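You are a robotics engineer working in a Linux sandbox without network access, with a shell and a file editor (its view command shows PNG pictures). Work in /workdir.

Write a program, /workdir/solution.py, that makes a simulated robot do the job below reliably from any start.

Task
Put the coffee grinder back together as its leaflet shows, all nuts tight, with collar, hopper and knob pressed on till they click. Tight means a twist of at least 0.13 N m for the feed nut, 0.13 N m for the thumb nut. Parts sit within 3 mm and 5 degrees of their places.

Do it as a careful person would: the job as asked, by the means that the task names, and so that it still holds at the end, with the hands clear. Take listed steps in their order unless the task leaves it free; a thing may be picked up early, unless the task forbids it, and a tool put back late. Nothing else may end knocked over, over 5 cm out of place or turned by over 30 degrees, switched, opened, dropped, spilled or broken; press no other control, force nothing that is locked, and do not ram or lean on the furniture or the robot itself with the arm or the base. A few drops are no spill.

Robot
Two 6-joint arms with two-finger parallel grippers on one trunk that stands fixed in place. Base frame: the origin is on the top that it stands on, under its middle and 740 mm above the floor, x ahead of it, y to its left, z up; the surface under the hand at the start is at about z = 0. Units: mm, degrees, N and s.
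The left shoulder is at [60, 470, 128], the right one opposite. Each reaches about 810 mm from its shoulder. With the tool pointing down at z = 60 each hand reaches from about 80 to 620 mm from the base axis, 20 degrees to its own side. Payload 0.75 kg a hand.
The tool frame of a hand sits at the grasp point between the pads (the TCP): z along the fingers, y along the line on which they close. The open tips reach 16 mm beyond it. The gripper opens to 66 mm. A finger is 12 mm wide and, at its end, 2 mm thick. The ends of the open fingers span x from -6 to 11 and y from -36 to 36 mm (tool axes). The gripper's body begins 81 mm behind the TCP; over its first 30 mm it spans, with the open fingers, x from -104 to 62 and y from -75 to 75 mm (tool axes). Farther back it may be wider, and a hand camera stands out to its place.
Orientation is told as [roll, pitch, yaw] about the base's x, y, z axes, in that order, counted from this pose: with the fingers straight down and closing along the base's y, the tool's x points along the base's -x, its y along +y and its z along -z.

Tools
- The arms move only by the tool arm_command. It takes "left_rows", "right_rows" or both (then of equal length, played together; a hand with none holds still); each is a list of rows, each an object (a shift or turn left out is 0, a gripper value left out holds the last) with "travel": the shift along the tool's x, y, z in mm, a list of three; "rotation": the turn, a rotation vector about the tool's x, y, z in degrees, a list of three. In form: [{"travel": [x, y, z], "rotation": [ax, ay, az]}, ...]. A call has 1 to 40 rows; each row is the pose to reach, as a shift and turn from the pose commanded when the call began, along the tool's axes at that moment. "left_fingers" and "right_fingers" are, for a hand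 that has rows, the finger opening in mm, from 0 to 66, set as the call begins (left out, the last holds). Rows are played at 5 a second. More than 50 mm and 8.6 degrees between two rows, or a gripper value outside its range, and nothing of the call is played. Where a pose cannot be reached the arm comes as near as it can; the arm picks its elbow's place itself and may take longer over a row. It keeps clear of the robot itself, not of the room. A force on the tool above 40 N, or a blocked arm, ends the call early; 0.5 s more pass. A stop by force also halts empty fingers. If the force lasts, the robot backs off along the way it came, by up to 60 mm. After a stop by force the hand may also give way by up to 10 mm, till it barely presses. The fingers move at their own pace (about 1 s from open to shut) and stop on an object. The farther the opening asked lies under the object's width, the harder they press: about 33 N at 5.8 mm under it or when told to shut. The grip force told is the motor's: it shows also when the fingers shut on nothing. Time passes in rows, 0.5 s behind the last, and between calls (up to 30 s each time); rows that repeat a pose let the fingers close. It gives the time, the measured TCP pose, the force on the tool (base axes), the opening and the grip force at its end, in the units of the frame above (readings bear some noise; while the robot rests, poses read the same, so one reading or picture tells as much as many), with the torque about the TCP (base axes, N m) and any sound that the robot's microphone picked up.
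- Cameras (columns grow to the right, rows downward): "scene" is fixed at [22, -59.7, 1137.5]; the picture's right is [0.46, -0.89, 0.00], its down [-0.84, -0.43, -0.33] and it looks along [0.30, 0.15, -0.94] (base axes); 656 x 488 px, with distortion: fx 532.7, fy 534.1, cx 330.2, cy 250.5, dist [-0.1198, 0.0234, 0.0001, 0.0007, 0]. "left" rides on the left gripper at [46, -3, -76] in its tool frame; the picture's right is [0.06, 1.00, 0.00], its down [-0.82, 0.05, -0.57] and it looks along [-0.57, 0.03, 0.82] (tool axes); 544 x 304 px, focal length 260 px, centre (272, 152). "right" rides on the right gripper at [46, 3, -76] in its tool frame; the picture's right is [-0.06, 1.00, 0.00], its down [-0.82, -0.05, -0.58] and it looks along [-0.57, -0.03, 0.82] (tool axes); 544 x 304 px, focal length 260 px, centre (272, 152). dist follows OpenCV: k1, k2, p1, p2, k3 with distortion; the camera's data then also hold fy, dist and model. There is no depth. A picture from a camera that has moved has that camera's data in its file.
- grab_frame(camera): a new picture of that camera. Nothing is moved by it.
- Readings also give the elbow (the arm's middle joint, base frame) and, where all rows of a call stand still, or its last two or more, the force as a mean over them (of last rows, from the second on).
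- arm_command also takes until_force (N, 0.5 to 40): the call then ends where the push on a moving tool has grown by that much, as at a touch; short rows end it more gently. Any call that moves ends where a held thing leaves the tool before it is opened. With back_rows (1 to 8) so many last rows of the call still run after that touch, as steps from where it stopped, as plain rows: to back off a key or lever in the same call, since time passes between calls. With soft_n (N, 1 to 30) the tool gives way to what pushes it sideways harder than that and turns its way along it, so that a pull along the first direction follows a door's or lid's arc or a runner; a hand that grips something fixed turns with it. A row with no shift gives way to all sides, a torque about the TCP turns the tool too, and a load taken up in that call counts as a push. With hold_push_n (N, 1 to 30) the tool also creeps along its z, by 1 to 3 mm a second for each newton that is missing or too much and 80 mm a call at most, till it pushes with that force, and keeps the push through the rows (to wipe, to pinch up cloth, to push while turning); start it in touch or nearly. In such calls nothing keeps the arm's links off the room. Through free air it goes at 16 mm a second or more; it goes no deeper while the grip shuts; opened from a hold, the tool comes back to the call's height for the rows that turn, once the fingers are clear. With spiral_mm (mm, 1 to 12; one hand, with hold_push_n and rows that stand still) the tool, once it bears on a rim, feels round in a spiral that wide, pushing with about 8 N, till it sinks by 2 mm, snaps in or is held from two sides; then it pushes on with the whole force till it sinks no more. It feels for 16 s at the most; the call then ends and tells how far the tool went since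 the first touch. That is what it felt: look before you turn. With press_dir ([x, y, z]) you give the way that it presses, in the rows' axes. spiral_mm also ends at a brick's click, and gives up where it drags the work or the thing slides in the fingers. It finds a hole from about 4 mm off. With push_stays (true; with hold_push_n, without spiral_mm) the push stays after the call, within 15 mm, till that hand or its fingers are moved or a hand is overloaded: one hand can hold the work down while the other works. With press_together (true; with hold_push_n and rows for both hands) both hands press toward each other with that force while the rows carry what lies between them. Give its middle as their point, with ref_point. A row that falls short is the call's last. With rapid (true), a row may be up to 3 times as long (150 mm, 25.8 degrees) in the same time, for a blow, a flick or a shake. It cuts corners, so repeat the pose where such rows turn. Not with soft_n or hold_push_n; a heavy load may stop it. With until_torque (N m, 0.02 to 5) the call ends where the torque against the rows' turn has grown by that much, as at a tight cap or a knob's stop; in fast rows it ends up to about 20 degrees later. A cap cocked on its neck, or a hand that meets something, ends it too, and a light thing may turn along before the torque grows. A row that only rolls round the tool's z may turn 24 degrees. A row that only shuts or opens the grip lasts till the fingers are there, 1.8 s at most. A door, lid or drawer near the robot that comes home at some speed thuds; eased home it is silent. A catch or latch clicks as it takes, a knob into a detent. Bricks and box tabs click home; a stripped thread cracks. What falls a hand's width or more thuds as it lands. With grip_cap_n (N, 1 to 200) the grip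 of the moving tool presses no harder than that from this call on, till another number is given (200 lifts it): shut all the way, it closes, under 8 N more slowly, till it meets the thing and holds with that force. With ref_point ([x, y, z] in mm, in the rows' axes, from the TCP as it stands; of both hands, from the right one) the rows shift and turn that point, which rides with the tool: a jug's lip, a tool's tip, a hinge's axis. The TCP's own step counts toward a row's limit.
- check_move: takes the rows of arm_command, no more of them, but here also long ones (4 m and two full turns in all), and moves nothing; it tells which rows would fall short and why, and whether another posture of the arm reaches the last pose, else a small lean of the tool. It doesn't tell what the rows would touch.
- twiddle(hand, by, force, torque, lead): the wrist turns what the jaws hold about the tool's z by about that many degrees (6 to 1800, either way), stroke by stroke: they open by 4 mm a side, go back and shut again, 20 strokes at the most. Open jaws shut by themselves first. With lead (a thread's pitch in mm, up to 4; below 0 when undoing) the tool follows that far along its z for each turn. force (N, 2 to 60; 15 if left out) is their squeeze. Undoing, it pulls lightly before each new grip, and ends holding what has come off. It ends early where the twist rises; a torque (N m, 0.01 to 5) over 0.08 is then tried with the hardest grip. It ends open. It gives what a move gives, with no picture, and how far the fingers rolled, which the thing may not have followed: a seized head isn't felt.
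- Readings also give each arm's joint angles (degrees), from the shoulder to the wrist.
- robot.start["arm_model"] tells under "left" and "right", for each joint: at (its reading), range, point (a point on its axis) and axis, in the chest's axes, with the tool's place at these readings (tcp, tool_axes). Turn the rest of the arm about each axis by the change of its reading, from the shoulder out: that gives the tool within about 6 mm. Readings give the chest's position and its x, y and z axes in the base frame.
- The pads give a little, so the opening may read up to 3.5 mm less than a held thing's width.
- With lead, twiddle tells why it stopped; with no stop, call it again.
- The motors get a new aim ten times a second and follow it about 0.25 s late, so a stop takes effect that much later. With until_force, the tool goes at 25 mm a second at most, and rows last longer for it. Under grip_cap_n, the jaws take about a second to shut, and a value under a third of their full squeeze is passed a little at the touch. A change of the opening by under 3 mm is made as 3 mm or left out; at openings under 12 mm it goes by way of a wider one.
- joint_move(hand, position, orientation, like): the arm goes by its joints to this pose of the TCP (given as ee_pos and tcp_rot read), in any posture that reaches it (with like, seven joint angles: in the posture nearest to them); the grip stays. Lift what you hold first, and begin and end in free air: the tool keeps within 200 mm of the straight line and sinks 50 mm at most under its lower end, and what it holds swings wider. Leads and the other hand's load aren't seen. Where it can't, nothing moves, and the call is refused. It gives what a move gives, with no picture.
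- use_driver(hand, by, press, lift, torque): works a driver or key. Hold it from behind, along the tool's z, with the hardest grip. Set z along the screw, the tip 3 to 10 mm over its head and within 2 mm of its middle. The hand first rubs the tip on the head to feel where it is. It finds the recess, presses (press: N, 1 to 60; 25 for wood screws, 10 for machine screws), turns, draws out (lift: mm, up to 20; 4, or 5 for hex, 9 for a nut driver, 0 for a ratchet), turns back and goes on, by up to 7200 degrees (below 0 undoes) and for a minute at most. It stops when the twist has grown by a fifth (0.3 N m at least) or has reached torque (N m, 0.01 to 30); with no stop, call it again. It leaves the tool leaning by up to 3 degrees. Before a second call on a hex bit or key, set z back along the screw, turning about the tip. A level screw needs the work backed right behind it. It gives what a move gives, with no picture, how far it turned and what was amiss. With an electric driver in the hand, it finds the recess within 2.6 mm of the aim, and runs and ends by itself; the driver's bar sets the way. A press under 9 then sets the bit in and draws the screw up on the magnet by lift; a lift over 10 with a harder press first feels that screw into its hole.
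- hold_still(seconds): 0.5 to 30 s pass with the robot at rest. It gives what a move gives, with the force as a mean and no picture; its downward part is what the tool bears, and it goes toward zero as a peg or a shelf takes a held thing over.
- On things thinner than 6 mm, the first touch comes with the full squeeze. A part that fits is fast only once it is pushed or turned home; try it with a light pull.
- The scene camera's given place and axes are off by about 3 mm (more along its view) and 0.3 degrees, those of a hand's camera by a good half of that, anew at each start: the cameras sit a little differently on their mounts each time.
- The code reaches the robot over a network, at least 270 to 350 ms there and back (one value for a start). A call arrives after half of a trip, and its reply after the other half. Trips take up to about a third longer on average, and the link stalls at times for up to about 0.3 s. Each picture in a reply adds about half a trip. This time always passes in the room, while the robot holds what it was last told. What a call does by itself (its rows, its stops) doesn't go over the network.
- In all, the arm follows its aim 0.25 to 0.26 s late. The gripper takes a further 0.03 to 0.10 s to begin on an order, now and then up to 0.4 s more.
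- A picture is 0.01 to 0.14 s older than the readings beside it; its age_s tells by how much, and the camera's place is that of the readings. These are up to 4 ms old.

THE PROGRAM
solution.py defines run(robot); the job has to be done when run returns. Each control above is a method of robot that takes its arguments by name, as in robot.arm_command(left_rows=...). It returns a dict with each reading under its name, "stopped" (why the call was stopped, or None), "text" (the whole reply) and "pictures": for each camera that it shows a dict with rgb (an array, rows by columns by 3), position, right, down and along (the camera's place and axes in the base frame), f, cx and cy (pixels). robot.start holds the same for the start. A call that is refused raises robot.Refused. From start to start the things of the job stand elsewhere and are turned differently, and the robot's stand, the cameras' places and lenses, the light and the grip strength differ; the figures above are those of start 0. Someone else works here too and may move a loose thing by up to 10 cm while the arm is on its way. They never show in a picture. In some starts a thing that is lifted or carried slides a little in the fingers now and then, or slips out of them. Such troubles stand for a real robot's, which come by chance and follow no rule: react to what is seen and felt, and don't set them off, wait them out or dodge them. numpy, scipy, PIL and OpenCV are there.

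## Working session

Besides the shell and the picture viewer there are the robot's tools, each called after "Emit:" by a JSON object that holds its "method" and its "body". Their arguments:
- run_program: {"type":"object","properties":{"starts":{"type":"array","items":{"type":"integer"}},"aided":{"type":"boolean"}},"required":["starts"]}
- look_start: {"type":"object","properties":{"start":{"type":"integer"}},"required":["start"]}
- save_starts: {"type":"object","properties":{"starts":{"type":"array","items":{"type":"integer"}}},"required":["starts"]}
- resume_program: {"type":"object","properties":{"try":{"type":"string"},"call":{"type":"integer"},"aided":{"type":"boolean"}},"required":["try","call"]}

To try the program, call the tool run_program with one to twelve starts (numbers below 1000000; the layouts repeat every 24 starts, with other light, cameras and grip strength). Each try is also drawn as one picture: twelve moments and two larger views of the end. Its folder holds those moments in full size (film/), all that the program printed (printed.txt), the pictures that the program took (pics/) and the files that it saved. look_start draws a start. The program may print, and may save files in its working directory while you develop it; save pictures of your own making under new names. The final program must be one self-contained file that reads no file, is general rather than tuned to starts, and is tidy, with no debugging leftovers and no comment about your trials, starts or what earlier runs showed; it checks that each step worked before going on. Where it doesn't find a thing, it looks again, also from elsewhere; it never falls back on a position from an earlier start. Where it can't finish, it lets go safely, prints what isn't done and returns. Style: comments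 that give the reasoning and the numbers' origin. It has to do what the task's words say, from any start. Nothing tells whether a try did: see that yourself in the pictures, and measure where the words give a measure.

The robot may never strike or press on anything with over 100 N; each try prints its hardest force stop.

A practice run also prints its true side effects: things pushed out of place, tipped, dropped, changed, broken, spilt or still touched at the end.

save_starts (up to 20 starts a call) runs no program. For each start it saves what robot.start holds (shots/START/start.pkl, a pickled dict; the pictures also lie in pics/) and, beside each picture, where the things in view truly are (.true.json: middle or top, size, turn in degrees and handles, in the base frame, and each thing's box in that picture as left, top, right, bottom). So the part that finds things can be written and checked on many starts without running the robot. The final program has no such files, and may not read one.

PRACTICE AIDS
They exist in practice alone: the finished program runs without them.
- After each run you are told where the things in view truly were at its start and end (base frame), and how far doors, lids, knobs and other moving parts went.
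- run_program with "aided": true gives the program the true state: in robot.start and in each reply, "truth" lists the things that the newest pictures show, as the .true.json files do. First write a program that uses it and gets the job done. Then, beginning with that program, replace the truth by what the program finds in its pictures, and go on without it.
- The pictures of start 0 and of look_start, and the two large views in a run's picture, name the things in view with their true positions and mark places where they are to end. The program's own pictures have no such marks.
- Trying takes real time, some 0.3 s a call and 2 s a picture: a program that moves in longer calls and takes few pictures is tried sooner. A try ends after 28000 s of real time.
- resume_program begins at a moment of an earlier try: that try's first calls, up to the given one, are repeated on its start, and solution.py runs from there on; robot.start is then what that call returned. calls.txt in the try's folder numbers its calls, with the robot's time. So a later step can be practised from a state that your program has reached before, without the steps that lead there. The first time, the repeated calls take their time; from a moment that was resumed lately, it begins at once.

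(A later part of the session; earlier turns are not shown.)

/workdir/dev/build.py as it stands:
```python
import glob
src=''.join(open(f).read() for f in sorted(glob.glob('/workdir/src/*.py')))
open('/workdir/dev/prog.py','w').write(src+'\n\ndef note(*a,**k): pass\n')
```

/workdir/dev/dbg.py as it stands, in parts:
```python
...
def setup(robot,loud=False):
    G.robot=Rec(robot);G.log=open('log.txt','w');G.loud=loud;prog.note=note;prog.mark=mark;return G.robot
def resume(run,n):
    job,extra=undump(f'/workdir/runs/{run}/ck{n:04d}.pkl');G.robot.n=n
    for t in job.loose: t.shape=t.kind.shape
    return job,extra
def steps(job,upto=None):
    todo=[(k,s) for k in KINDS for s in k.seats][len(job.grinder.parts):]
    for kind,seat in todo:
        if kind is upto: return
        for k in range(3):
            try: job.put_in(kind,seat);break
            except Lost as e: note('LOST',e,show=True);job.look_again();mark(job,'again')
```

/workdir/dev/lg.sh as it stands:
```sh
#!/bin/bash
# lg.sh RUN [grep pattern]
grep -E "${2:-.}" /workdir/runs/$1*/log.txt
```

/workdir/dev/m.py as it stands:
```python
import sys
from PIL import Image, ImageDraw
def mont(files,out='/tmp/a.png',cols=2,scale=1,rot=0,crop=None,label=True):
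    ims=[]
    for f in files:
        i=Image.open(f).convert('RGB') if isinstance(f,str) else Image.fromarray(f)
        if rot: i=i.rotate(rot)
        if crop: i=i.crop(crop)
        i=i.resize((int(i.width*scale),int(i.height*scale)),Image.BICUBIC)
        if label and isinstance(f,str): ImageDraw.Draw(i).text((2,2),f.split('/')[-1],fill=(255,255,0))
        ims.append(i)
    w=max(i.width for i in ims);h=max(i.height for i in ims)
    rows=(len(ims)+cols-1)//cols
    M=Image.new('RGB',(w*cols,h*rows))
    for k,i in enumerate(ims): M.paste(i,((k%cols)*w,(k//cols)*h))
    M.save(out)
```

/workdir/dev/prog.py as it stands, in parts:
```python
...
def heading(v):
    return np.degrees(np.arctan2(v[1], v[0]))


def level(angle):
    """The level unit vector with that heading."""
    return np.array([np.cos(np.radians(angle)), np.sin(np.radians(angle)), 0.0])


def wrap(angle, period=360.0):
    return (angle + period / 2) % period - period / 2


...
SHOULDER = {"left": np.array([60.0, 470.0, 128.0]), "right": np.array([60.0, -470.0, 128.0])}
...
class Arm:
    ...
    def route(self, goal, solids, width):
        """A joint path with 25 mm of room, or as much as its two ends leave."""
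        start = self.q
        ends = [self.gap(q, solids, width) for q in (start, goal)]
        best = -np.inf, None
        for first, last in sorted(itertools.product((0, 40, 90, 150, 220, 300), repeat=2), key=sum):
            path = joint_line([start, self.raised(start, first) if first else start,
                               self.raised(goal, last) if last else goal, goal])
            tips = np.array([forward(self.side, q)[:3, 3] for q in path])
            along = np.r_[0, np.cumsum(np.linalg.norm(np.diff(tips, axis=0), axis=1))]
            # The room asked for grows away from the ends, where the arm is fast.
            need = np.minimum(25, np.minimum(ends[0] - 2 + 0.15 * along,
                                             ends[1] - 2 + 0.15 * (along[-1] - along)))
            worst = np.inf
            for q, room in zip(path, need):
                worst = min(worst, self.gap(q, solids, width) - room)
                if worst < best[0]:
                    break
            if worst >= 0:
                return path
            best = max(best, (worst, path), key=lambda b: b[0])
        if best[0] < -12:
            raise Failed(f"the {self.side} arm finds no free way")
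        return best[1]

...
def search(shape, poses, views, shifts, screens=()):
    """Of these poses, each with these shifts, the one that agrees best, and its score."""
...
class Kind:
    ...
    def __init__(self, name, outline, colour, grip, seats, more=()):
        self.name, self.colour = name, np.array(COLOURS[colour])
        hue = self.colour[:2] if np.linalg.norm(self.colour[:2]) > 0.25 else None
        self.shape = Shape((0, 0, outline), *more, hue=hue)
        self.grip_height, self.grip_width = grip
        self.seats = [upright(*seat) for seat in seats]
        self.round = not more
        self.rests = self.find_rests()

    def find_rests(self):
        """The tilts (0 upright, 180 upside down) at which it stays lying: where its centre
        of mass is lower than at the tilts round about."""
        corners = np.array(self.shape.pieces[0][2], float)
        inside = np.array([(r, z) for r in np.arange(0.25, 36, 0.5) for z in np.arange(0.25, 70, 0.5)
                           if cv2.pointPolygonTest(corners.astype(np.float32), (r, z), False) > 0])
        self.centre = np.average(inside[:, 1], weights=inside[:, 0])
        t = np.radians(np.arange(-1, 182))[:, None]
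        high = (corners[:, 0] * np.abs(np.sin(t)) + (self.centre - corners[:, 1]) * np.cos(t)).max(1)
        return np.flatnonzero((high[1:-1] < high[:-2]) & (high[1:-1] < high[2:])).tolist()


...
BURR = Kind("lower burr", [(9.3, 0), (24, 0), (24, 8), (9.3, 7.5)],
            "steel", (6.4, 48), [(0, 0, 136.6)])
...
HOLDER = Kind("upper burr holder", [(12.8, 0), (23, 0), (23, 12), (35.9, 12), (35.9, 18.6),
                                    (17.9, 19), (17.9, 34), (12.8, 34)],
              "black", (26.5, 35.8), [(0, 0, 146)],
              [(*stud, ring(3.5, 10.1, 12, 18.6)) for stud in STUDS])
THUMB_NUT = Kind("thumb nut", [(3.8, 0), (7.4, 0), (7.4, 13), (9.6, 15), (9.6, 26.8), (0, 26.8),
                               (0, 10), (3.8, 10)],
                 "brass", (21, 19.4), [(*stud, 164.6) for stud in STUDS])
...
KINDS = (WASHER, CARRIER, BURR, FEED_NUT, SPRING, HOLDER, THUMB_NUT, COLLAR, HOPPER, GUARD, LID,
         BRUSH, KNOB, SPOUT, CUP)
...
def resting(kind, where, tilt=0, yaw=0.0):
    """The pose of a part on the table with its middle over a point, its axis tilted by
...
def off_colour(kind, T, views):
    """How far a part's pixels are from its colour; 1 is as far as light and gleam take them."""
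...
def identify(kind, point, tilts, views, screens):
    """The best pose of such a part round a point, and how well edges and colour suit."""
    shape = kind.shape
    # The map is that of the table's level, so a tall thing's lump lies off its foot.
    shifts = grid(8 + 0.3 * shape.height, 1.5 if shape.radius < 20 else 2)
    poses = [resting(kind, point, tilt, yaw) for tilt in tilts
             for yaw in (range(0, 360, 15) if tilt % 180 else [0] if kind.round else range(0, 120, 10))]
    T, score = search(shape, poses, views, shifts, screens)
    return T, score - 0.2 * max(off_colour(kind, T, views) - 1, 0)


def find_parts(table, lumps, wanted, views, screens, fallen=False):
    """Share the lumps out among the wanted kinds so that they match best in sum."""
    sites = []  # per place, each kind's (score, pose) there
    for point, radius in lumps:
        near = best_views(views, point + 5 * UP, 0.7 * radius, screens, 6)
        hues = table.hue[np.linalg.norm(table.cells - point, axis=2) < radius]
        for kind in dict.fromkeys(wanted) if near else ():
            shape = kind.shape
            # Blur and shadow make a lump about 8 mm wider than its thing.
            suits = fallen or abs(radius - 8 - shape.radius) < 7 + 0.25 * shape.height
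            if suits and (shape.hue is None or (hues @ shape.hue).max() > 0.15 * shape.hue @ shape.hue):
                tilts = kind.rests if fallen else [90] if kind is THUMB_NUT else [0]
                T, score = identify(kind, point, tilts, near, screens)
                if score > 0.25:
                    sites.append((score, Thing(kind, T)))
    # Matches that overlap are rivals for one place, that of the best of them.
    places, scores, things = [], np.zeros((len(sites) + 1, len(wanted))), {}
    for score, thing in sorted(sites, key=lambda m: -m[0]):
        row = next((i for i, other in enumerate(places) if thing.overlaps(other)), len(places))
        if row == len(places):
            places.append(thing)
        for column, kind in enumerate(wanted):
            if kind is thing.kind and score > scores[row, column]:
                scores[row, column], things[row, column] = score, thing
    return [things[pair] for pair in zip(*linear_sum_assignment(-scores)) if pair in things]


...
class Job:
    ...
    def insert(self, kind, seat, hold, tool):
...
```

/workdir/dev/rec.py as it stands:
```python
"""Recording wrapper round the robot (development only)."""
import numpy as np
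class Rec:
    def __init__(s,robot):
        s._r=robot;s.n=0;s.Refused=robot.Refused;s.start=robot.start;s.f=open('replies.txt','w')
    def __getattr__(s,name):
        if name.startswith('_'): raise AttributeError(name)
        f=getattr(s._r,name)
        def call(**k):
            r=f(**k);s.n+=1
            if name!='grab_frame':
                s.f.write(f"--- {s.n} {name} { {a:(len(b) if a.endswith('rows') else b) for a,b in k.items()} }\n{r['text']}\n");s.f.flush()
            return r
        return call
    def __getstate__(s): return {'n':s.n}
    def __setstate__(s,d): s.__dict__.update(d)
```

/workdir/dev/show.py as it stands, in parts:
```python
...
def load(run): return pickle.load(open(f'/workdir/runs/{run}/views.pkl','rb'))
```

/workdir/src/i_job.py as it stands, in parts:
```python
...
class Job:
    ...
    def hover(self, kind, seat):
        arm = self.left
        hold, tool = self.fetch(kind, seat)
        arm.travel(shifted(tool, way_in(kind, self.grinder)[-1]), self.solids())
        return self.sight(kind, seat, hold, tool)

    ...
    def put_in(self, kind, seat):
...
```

View /workdir/start0/pics/000_scene.png

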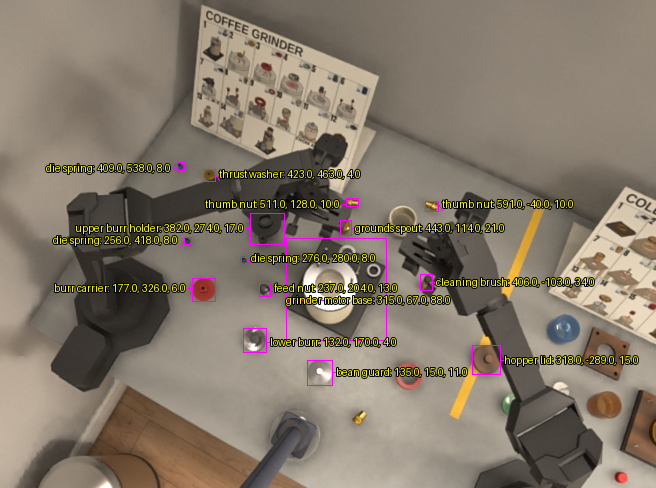

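```bash
cd /workdir; python - <<'E'
import re
p='src/g_find.py';s=open(p).read()
s=s.replace('''    poses = [resting(kind, point, tilt, yaw) for tilt in tilts
             for yaw in (range(0, 360, 15) if tilt % 180 else [0] if kind.round else range(0, 120, 10))]
    T, score = search(shape, poses, views, shifts, screens)
    return T, score - 0.2 * max(off_colour(kind, T, views) - 1, 0)
''','''    best = -np.inf, None
    for tilt in tilts:
        yaws = range(0, 360, 15) if tilt % 180 else [0] if kind.round else range(0, 120, 10)
        T, score = search(shape, [resting(kind, point, tilt, yaw) for yaw in yaws], views, shifts, screens)
        # Where the pictures leave doubt, a part rests as it was laid out.
        score -= 0.2 * max(off_colour(kind, T, views) - 1, 0) + 0.06 * (tilt != kind.usual_tilt)
        best = max(best, (score, T), key=lambda b: b[0])
    return best
''')
s=s.replace('''                tilts = kind.rests if fallen else [90] if kind is THUMB_NUT else [0]
                T, score = identify(kind, point, tilts, near, screens)
''','''                score, T = identify(kind, point, kind.rests if fallen else [kind.usual_tilt], near, screens)
''')
open(p,'w').write(s)
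p='src/f_parts.py';s=open(p).read()
s=s.replace('''        self.rests = self.find_rests()
''','''        self.usual_tilt = 90 if name == "thumb nut" else 0
        self.rests = self.find_rests()
''')
s=s.replace('''        return np.flatnonzero((high[1:-1] < high[:-2]) & (high[1:-1] < high[2:])).tolist()
''','''        rests = np.flatnonzero((high[1:-1] < high[:-2]) & (high[1:-1] < high[2:])).tolist()
        # A plain ring looks the same on either end.
        return rests[:-1] if len(corners) == 4 else rests
''')
open(p,'w').write(s)
E
python dev/build.py; cd dev; python -c "
from prog import *
for k in KINDS: print(k.name,k.rests)"; cat ../runs/026_start0/log.txt | tail -30; tail -3 ../runs/026_start0/calls.txt; ls ../runs/026_start0 | head -50
```

```text
thrust washer [0, 90]
burr carrier [0, 90, 180]
lower burr [0, 90]
feed nut [0, 96, 180]
die spring [0, 90]
upper burr holder [0, 90, 180]
thumb nut [0, 82, 90, 180]
grind collar [0, 90]
hopper [0, 57, 90, 180]
bean guard [0, 137, 180]
hopper lid [0, 90, 142, 180]
brush [0, 90, 180]
knob [0, 90, 127, 180]
spout [0, 80, 180]
dosing cup [0, 90, 180]
115 fetch lower burr 10.42 285 0 9.96 10.00
117 locate lower burr 0.53 0.76 [-0.0 0.8 0.1] 0.45
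122 shut 0.00 48 [0.3 -0.1 0.1]
125 LOST the fingers did not close on the lower burr
197 gone lower burr -0.00
197 found lower burr [96.0 105.0 4.0] 180.00
197 MARK again
195 390.9 s grab_frame
196 394.5 s arm_command
197 394.8 s grab_frame
calls.txt
ck0197.pkl
film
film.png
log.txt
n0117_locate.jpg
pics
printed.txt
replies.txt
solution.py
```

```bash
cd /workdir; cat > solution.py <<'E'
import sys; sys.path.insert(0,'/workdir/dev')
from dbg import *
def run(robot):
    robot=setup(robot);job,x=resume('026_start0',197);arm=job.left
    for t in job.loose:
        if t.kind is BURR: t.pose=resting(BURR,t.middle)
    steps(job,THUMB_NUT)
E
```

```text
(no output)
```

Emit:
{"method": "resume_program", "body": {"try": "026_start0", "call": 197}}

```text
start 0: the program crashed; ended at 724 s after 174 calls; force stops 0; side effects: none; picture: runs/027_start0/film.png
truly, at the start (base frame, mm): grinder motor base middle [315.0, 67.0, 88.0], turned 91.0 degrees; thrust washer middle [423.0, 463.0, 4.0], turned 69.0 degrees; burr carrier middle [177.0, 326.0, 6.0], turned 45.0 degrees; lower burr middle [132.0, 170.0, 4.0], turned 175.0 degrees; die spring middle [276.0, 280.0, 8.0], turned 89.0 degrees; die spring middle [409.0, 538.0, 8.0], turned -146.0 degrees; die spring middle [256.0, 418.0, 8.0], turned -59.0 degrees; upper burr holder middle [382.0, 274.0, 17.0], turned -129.0 degrees; bean guard middle [135.0, 15.0, 11.0], turned 105.0 degrees; hopper lid middle [318.0, -289.0, 15.0], turned -136.0 degrees; grounds spout middle [443.0, 114.0, 21.0], turned -70.0 degrees; cleaning brush middle [406.0, -103.0, 34.0], turned -165.0 degrees; dosing cup middle [465.0, -178.0, 28.0], turned 102.0 degrees; feed nut middle [237.0, 204.0, 13.0], turned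 -142.0 degrees; thumb nut middle [591.0, -40.0, 10.0], turned 97.0 degrees; thumb nut middle [511.0, 128.0, 10.0], turned -69.0 degrees
truly, at the end (base frame, mm): grinder motor base middle [315.0, 67.0, 88.0], turned 91.0 degrees; burr carrier middle [282.0, 67.0, 139.0], turned 26.0 degrees; lower burr middle [282.0, 67.0, 141.0], turned -173.0 degrees; die spring middle [302.0, 30.0, 151.0], turned 70.0 degrees; die spring middle [239.0, 66.0, 151.0], turned 134.0 degrees; die spring middle [302.0, 103.0, 151.0], turned -97.0 degrees; upper burr holder middle [382.0, 274.0, 17.0], turned -129.0 degrees; bean guard middle [135.0, 15.0, 11.0], turned 105.0 degrees; hopper lid middle [318.0, -289.0, 15.0], turned -136.0 degrees; grounds spout middle [443.0, 114.0, 21.0], turned -70.0 degrees; cleaning brush middle [406.0, -103.0, 34.0], turned -165.0 degrees; dosing cup middle [465.0, -178.0, 28.0], turned 102.0 degrees; feed nut middle [281.0, 66.0, 158.0], turned 179.0 degrees; thumb nut middle [591.0, -40.0, 10.0], turned 97.0 degrees; thumb nut middle [511.0, 128.0, 10.0], turned -69.0 degrees; thumb nut middle [91.0, -101.0, 10.0], turned -16.0 degrees
Traceback (most recent call last):
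  File "solution.py", line 7, in run
    steps(job,THUMB_NUT)
    ~~~~~^^^^^^^^^^^^^^^
  File "/workdir/dev/dbg.py", line 47, in steps
    try: job.put_in(kind,seat);break
         ~~~~~~~~~~^^^^^^^^^^^
  File "/workdir/dev/prog.py", line 1757, in put_in
    hold, tool = self.hover(kind, seat)
                 ~~~~~~~~~~^^^^^^^^^^^^
  File "/workdir/dev/prog.py", line 1699, in hover
    hold, tool = self.fetch(kind, seat)
                 ~~~~~~~~~~^^^^^^^^^^^^
  File "/workdir/dev/prog.py", line 1685, in fetch
    return self.take(arm, grasp), tool
           ~~~~~~~~~^^^^^^^^^^^^
  File "/workdir/dev/prog.py", line 1571, in take
    self.locate(thing, arm.look())
    ~~~~~~~~~~~^^^^^^^^^^^^^^^^^^^
  File "/workdir/dev/prog.py", line 1530, in locate
    yaws = [-10, -5, 0, 5, 10] + [170, 180, 190] * (thing.tilt > 20)
                                 ~~~~~~~~~~~~~~~~^~~~~~~~~~~~~~~~~~~
TypeError: can't multiply sequence by non-int of type 'numpy.bool'
```

```bash
cd /workdir; dev/lg.sh 027 | grep -v lower' \[' | cut -c1-150
```

```text
197 fetch lower burr 10.53 285 0 9.75 10.00
199 locate lower burr 0.49 0.70 [-1.0 0.2 0.1] 0.37
205 shut 46.20 48 [0.3 0.2 0.3]
207 hold lower burr 0.36 0.70 [-1.1 0.6 0.2] [0.0 -0.7 0.0] [0.2 0.1 0.3 0.6 0.7 1.5]
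209 hold lower burr 0.55 0.83 [0.1 0.0 -0.0] [-0.3 0.0 -0.0] [0.1 0.1 0.3 0.6 0.6 1.5]
209 grinder 0.64 0.74 [0.0 0.2 -0.5] -0.03 [0.1 0.1 0.1 0.1]
209 MARK hover
211 over [-0.0 -0.4 23.7] [-0.0 -0.3 -0.1]
215 MARK touch
220 grinder 0.68 0.75 [0.0 -0.0 -0.0] 0.05 [0.1 0.0 0.1 0.1]
220 inspect lower burr 0.72 0.85 [0.7 0.5 1.6] 0.65 [0.1 0.2 0.4 1.0 1.1 1.0]
220 MARK seated
220 fetch feed nut 17.32 330 0 9.81 -30.00
222 locate feed nut 0.41 0.57 [-0.2 0.3 0.0] 0.26
228 shut 17.60 18.80 [-0.5 -0.1 -0.5]
230 hold feed nut 0.38 0.53 [0.2 0.4 -0.2] [0.2 0.2 0.0] [0.2 0.2 0.6 0.5 0.6 1.5]
232 hold feed nut 0.33 0.54 [0.2 0.1 -0.3] [-0.2 0.1 -0.0] [0.3 0.2 0.6 0.5 0.6 1.5]
232 grinder 0.66 0.70 [0.2 0.1 -0.0] -0.19 [0.1 0.1 0.2 0.1]
232 MARK hover
235 over [-0.2 0.3 12.7] [-0.1 0.1 0.1]
238 MARK touch
240 stroke 160.05 6.50 False 0.08
245 grip [0.7 0.9 -0.9] 17.20
246 stroke 319.21 5.52 False 0.00
251 grip [0.2 0.8 -0.4] 17.60
252 stroke 318.91 4.55 False 0.03
256 grip [0.3 1.0 -1.4] 17.20
257 stroke 319.22 3.57 False 0.09
263 grip [-0.2 0.9 0.4] 17.80
264 stroke 318.94 2.60 False 0.02
269 grip [0.1 1.0 0.1] 18.00
270 stroke 318.98 1.62 False 0.00
275 grip [0.1 0.7 -1.2] 17.40
276 stroke 319.03 0.65 False -0.01
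284 grip [0.4 0.5 1.1] 18.40
285 stroke 120.38 0.28 True -0.14
290 grip [-0.6 -0.3 -2.8] 17.40
296 grinder 0.66 0.75 [0.1 0.2 0.2] 0.12 [0.1 0.1 0.2 0.1]
296 inspect feed nut 0.34 0.58 [-0.5 -0.0 0.9] 0.80 [0.3 0.2 1.1 0.5 0.7 1.0]
296 MARK seated
296 fetch die spring 14.62 345 0 9.96 -40.00
298 locate die spring 0.53 0.64 [-0.5 0.3 -0.1] 1.12
306 shut 11.20 11.60 [0.6 -1.4 0.5]
308 hold die spring 0.36 0.57 [-0.8 0.5 0.5] [0.1 -2.0 0.0] [0.4 0.2 0.8 0.8 0.8 1.5]
310 hold die spring 0.44 0.61 [-0.2 0.1 0.3] [0.1 0.1 0.0] [0.4 0.2 0.8 0.8 0.7 1.5]
310 grinder 0.66 0.73 [0.0 -0.3 -0.2] -0.26 [0.1 0.1 0.2 0.1]
310 MARK hover
311 over [0.3 -0.4 38.1] [-0.1 0.1 -0.2]
317 MARK touch
322 grinder 0.63 0.72 [-0.2 -0.1 0.0] 0.08 [0.0 0.1 0.2 0.1]
322 inspect die spring 0.47 0.69 [0.1 -0.2 -0.7] 0.54 [0.4 0.5 1.5 1.6 1.5 1.0]
322 MARK seated
322 fetch die spring 14.62 15 0 9.95 -80.00
324 locate die spring 0.56 0.67 [-0.4 -0.4 -0.1] 0.84
330 shut 10.60 11.60 [-0.5 0.9 0.1]
332 hold die spring 0.41 0.46 [-0.6 0.0 -0.4] [-0.2 2.5 0.0] [0.4 0.3 0.9 0.9 1.0 1.5]
334 hold die spring 0.38 0.55 [0.3 0.3 0.1] [-0.1 -3.9 -0.0] [0.4 0.2 0.8 0.8 0.8 1.5]
334 grinder 0.64 0.70 [-0.2 0.1 0.3] 0.11 [0.1 0.1 0.2 0.1]
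334 MARK hover
339 over [0.0 -0.2 35.9] [-0.0 0.1 0.1]
342 MARK touch
347 grinder 0.64 0.71 [0.2 0.2 -0.1] 0.10 [0.1 0.1 0.2 0.1]
347 inspect die spring 0.43 0.60 [-0.4 0.4 -0.5] 0.61 [0.4 0.5 1.7 1.7 1.5 1.0]
347 MARK seated
347 fetch die spring 14.59 315 0 9.94 -20.00
349 locate die spring 0.57 0.73 [0.1 0.4 -0.0] 1.06
352 shut 11.20 11.60 [0.3 0.4 0.3]
354 hold die spring 0.40 0.68 [-0.4 0.5 0.1] [0.1 -2.8 0.0] [0.4 0.2 0.8 0.8 0.7 1.5]
356 hold die spring 0.50 0.59 [0.1 0.2 -0.2] [0.1 -0.1 0.0] [0.4 0.2 0.8 0.8 0.8 1.5]
356 grinder 0.74 0.77 [0.1 -0.1 0.1] 0.03 [0.1 0.1 0.2 0.1]
356 MARK hover
360 over [0.3 0.1 35.9] [0.2 0.3 0.0]
364 MARK touch
369 grinder 0.71 0.78 [0.0 -0.1 -0.1] -0.01 [0.1 0.1 0.2 0.1]
369 inspect die spring 0.44 0.69 [-0.1 -0.2 0.1] 1.98 [0.3 0.4 1.5 1.1 1.0 1.0]
369 MARK seated
369 fetch upper burr holder 19.87 330 0 9.96 0.00
```

```bash
cd /workdir; sed -i 's/yaws = \[-10, -5, 0, 5, 10\] + \[170, 180, 190\] \* (thing.tilt > 20)/yaws = [-10, -5, 0, 5, 10] + ([170, 180, 190] if thing.tilt > 20 else [])/' src/i_job.py; python dev/build.py; cat > solution.py <<'E'
import sys; sys.path.insert(0,'/workdir/dev')
from dbg import *
def run(robot):
    robot=setup(robot);job,x=resume('027_start0',369);arm=job.left
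    job.put_in(HOLDER,HOLDER.seats[0])
    job.hover(THUMB_NUT,THUMB_NUT.seats[0])
E
cd dev; python -c "
from m import mont;import glob
d='../runs/027_start0/'
mont([d+f for f in ['n0220_inspect.jpg','n0296_inspect.jpg','n0356_grinder.jpg','n0369_inspect.jpg']],scale=0.75)"
```

```text
(no output)
```

Emit:
{"method": "resume_program", "body": {"try": "027_start0", "call": 369}}

```text
start 0: the program ran to its end; ended at 820 s after 56 calls; force stops 0; side effects: gr nut1 is still touched; picture: runs/028_start0/film.png
truly, at the start (base frame, mm): grinder motor base middle [315.0, 67.0, 88.0], turned 91.0 degrees; thrust washer middle [423.0, 463.0, 4.0], turned 69.0 degrees; burr carrier middle [177.0, 326.0, 6.0], turned 45.0 degrees; lower burr middle [132.0, 170.0, 4.0], turned 175.0 degrees; die spring middle [276.0, 280.0, 8.0], turned 89.0 degrees; die spring middle [409.0, 538.0, 8.0], turned -146.0 degrees; die spring middle [256.0, 418.0, 8.0], turned -59.0 degrees; upper burr holder middle [382.0, 274.0, 17.0], turned -129.0 degrees; bean guard middle [135.0, 15.0, 11.0], turned 105.0 degrees; hopper lid middle [318.0, -289.0, 15.0], turned -136.0 degrees; grounds spout middle [443.0, 114.0, 21.0], turned -70.0 degrees; cleaning brush middle [406.0, -103.0, 34.0], turned -165.0 degrees; dosing cup middle [465.0, -178.0, 28.0], turned 102.0 degrees; feed nut middle [237.0, 204.0, 13.0], turned -142.0 degrees; thumb nut middle [591.0, -40.0, 10.0], turned 97.0 degrees; thumb nut middle [511.0, 128.0, 10.0], turned -69.0 degrees
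truly, at the end (base frame, mm): grinder motor base middle [315.0, 67.0, 88.0], turned 91.0 degrees; die spring middle [239.0, 66.0, 151.0], turned 134.0 degrees; upper burr holder middle [286.0, 59.0, 164.0], turned -149.0 degrees; bean guard middle [135.0, 15.0, 11.0], turned 105.0 degrees; hopper lid middle [318.0, -289.0, 15.0], turned -136.0 degrees; grounds spout middle [443.0, 114.0, 21.0], turned -70.0 degrees; cleaning brush middle [406.0, -103.0, 34.0], turned -165.0 degrees; dosing cup middle [465.0, -178.0, 28.0], turned 102.0 degrees; feed nut middle [281.0, 66.0, 158.0], turned 179.0 degrees; thumb nut middle [591.0, -40.0, 10.0], turned 97.0 degrees; thumb nut middle [303.0, 103.0, 201.0], turned -132.0 degrees; thumb nut middle [91.0, -101.0, 10.0], turned -16.0 degrees; grind collar middle [212.0, -155.0, 7.0], turned 90.0 degrees; bean hopper middle [508.0, 2.0, 30.0], turned -173.0 degrees; speed knob middle [488.0, 228.0, 10.0], turned 58.0 degrees; glass carafe middle [245.0, -460.0, 30.0], turned -90.0 degrees
```

```bash
cd /workdir; dev/lg.sh 028 | cut -c1-150
```

```text
369 fetch upper burr holder 19.87 330 0 9.96 0.00
371 locate upper burr holder 0.55 0.64 [-0.2 0.4 0.3] 1.21
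378 shut 35.00 35.80 [-0.2 -0.5 0.7]
380 hold upper burr holder 0.55 0.64 [-0.2 0.5 0.3] [-0.1 -0.1 0.2] [0.1 0.1 0.1 0.2 0.2 0.1]
382 hold upper burr holder 0.58 0.62 [-0.1 0.0 0.1] [-0.2 -0.0 -0.0] [0.1 0.1 0.1 0.2 0.2 0.1]
382 grinder 0.57 0.67 [-0.2 -0.3 0.1] 0.70 [0.2 0.1 0.3 0.2]
382 MARK hover
383 over [0.6 -0.0 26.6] [-0.0 0.3 -0.0]
384 lower [0.6 -0.4 15.9] [7.4 -14.4 4.1]
385 lower [-0.1 -0.8 4.7] [9.5 -13.4 3.2]
386 lower [0.4 -0.5 0.7] [6.2 -12.4 10.4]
387 lower [0.5 -0.5 0.6] [3.8 -5.3 16.9]
387 MARK touch
392 grinder 0.61 0.74 [0.0 0.3 0.2] -0.69 [0.1 0.1 0.2 0.1]
392 inspect upper burr holder 0.60 0.63 [0.2 -0.2 0.9] 0.18 [0.1 0.1 0.2 0.3 0.3 0.1]
392 MARK seated
392 stage thumb nut left 6.89 111.00 -24 19.40 [440.0 320.0 0.0] 0
395 locate thumb nut 0.51 0.72 [0.2 0.4 0.0] 0.65
402 shut 18.00 19.40 [-0.7 -0.5 0.4]
404 hold thumb nut 0.43 0.72 [-0.5 0.7 -0.2] [-0.1 -0.8 0.3] [0.2 0.1 0.5 1.0 1.6 0.9]
406 hold thumb nut 0.62 0.78 [-0.6 0.1 0.1] [-0.1 -4.1 0.5] [0.2 0.1 0.5 1.0 0.6 0.9]
408 lower [0.1 0.7 1.5] [-8.7 5.9 10.1]
409 lower [0.3 0.6 1.5] [-8.1 5.1 9.6]
412 fetch thumb nut 19.88 345 0 9.93 40.00
414 locate thumb nut 0.57 0.54 [0.9 -0.1 -0.1] 2.57
421 shut 17.80 19.40 [0.7 1.1 0.8]
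423 hold thumb nut 0.41 0.60 [-0.8 0.6 0.6] [0.1 0.2 -0.0] [0.3 0.2 0.7 0.6 0.8 1.5]
425 hold thumb nut 0.43 0.67 [-0.0 0.1 0.9] [-0.0 2.6 0.0] [0.3 0.2 0.7 0.6 0.6 1.5]
425 grinder 0.65 0.69 [0.1 -0.0 0.6] 0.26 [0.1 0.1 0.2 0.1]
```

View /tmp/a.png

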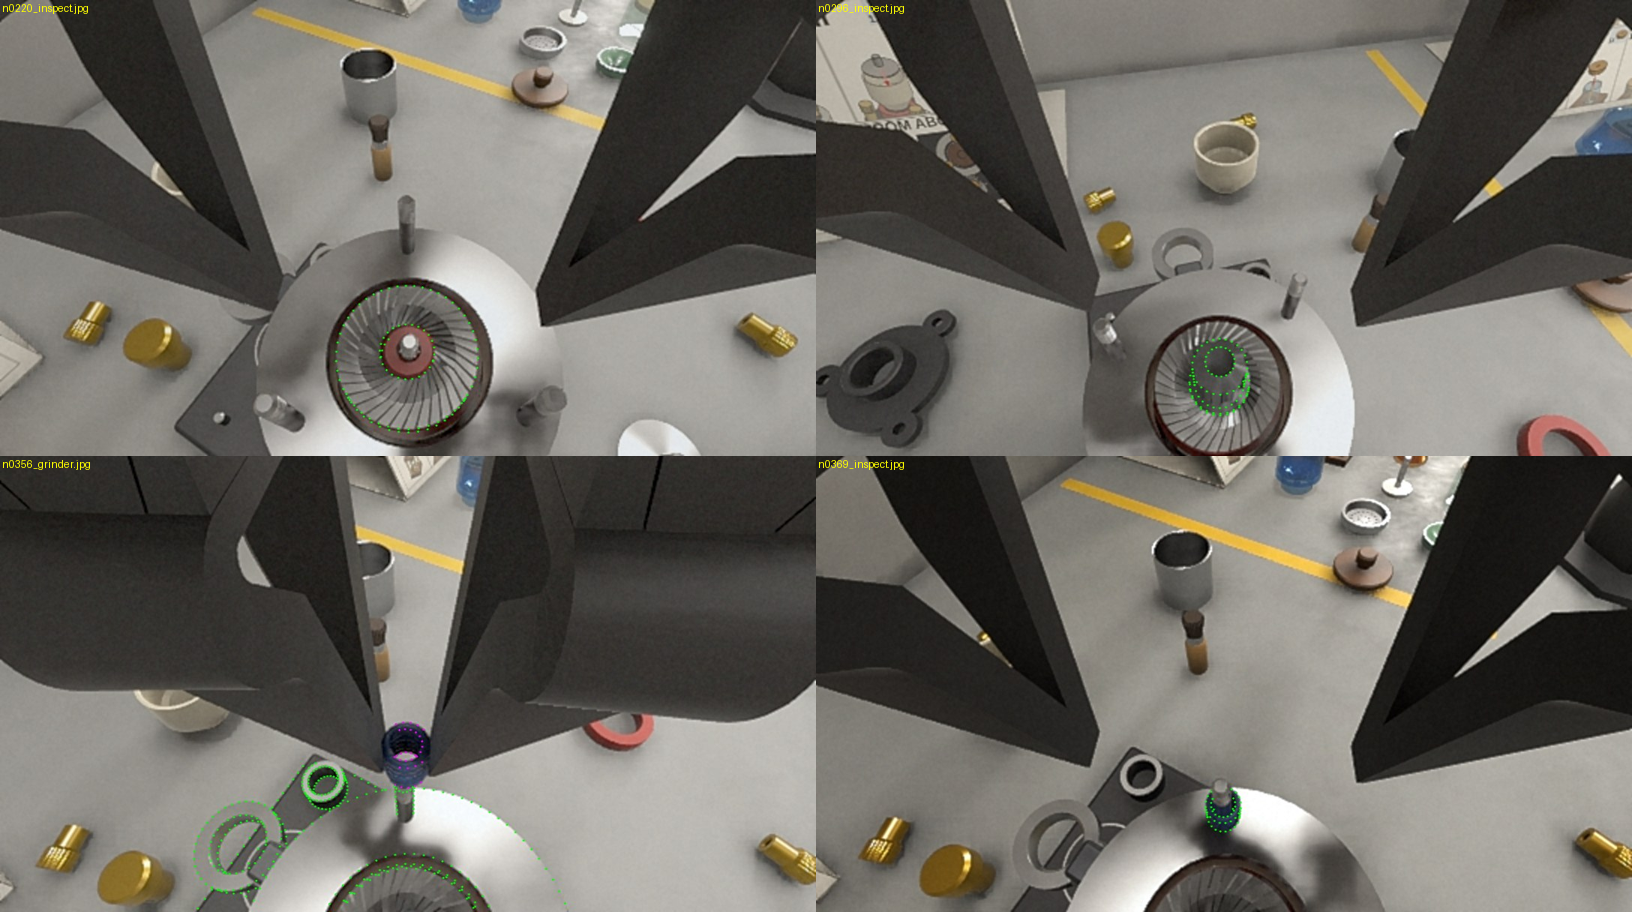

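```bash
cd /workdir; for d in runs/015_* runs/027* runs/028*; do echo $d $(stat -c '%w' $d | cut -c12-19) $(stat -c '%y' $d/film.png | cut -c12-19) $(ls -tr --time-style=+%T -l $d/pics | sed -n '2p;$p' | awk '{print $6}') $(tail -1 $d/calls.txt); done; cat runs/028_start0/replies.txt | sed -n 1,14p | cut -c1-900; nproc; python - <<'E'
import json,glob
import numpy as np
for s in range(20):
    f=glob.glob(f'/workdir/shots/{s}/pics/*scene*.true.json')
    if not f: continue
    d=json.load(open(f[0]))
    d=d if isinstance(d,list) else d.get('things',d)
    for o in d:
        if 'base' in o['name']: 
            c=np.array(o.get('centre',o.get('middle')),float);y=o.get('yaw',o.get('turn',None))
            if s==0: print(o)
E
```

```text
runs/015_start0 04:45:17 00:00:00 00:00:00 00:00:00 73 158.2 s arm_command
runs/015_start1 04:45:19 00:00:00 00:00:00 00:00:00 73 163.2 s arm_command
runs/015_start12 04:45:19 00:00:00 00:00:00 00:00:00 73 158.6 s arm_command
runs/015_start2 04:45:04 00:00:00 00:00:00 00:00:00 73 163.6 s arm_command
runs/015_start3 04:45:04 00:00:00 00:00:00 00:00:00 73 159.7 s arm_command
runs/015_start6 04:45:04 00:00:00 00:00:00 00:00:00 73 164.3 s arm_command
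runs/015_start7 04:45:18 00:00:00 00:00:00 00:00:00 73 159.0 s arm_command
runs/015_start9 04:45:03 00:00:00 00:00:00 00:00:00 73 157.2 s arm_command
runs/027_start0 09:22:53 00:00:00 00:00:00 00:00:00 371 723.8 s grab_frame
runs/028_start0 09:32:22 00:00:00 00:00:00 00:00:00 425 819.2 s grab_frame
--- 370 arm_command {'left_rows': 18, 'left_fingers': 51.8}
t: 723.4
left_ee_pos: [378.4, 273.7, 87.8]
left_tcp_rot: [-1.7, -1.5, -30.1]
left_wrist_force: [10.3, -6.5, 0.0]
left_torque: [0.26, 0.26, -0.04]
left_gripper_width: 52.0
left_gripper_force: 0.0
left_joint angles: [30.8, 7.6, 0.0, 108.2, 1.9, 62.8, -0.3]
left_elbow: [145.1, 419.9, 418.1]
right_ee_pos: [246.2, -469.2, 313.9]
right_tcp_rot: [1.9, -1.2, 2.5]
right_wrist_force: [-0.6, -0.8, -0.1]
right_torque: [-0.01, 0.03, 0.0]
2
{'name': 'grinder motor base', 'centre': [315.0, 67.0, 88.0], 'size': [156.0, 184.0, 175.0], 'yaw': 91.0, 'tilt': 0, 'foot_top_z': [0.0, 175.0], 'box': [286, 238, 386, 340]}
```

```bash
cd /workdir; cat runs/0*/replies.txt | grep -vE '^(---|t:|left_|right_|chest)' | cut -c1-200 | sed 's/[0-9.]\+/N/g' | sort | uniq -c | sort -rn | head -30; cd dev; python - <<'E'
from dbg import *
import json,glob
for s in range(20):
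    d=json.load(open(glob.glob(f'/workdir/shots/{s}/pics/*scene*.true.json')[0]))
    d=d if isinstance(d,list) else d.get('things',d)
    for o in d:
        if 'base' in o['name']:
            yaw=o['yaw']-90;c=np.array(o['centre'],float);t=c-33*level(yaw)
            print(s,t[:2],yaw,'dl',round(np.linalg.norm((t-SHOULDER['left'])[:2])),'dr',round(np.linalg.norm((t-SHOULDER['right'])[:2])),'front rel',round(wrap(yaw-heading(t-SHOULDER['left']))))
E
```

```text
    546 left joints allow a turn about the tool's z of: [N, -N]
     32 right joints allow a turn about the tool's z of: [N, -N]
      4 strokes: N
      4 stopped: the arm has no room for the strokes
      4 fingers rolled: N
      3 stopped in row N (left hand): the torque grew by the amount asked; the commanded pose is now the measured one
      2 the left tool went since the first touch: [N, -N, -N]
      1 the left tool went since the first touch: [-N, -N, N]
      1 stopped in row N (left hand): it sank and bears again, or is held from two sides; the commanded pose is now the measured one
0 [282.   66.4] 1.0 dl 461 dr 581 front rel 62
1 [395.  25.] -180.0 dl 557 dr 598 front rel -127
2 [431.  104.3] -183.0 dl 521 dr 684 front rel -138
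3 [369.9   2.1] -185.0 dl 561 dr 565 front rel -129
4 [387.7  17.6] -172.0 dl 559 dr 587 front rel -118
5 [329.8 147.4] -72.0 dl 421 dr 674 front rel -22
6 [413.9  21.7] -184.0 dl 571 dr 606 front rel -132
7 [328.1  99.9] -5.0 dl 457 dr 630 front rel 49
8 [317.8 135.6] 13.0 dl 422 dr 658 front rel 65
9 [339.2   3. ] 7.0 dl 544 dr 549 front rel 66
10 [403.   80.8] -182.0 dl 519 dr 649 front rel -133
11 [389.  30.] -180.0 dl 549 dr 599 front rel -127
12 [405.  202.4] -181.0 dl 437 dr 756 front rel -143
13 [381.8  55.6] -186.0 dl 525 dr 616 front rel -134
14 [422.   85.7] -177.0 dl 528 dr 663 front rel -130
15 [381.   75.2] -178.0 dl 509 dr 633 front rel -127
16 [367.6  86.8] -189.0 dl 491 dr 636 front rel -138
17 [392.   30.6] -179.0 dl 551 dr 601 front rel -126
18 [378.2 160. ] -92.0 dl 444 dr 706 front rel -48
19 [389.  80.] -180.0 dl 510 dr 641 front rel -130
```

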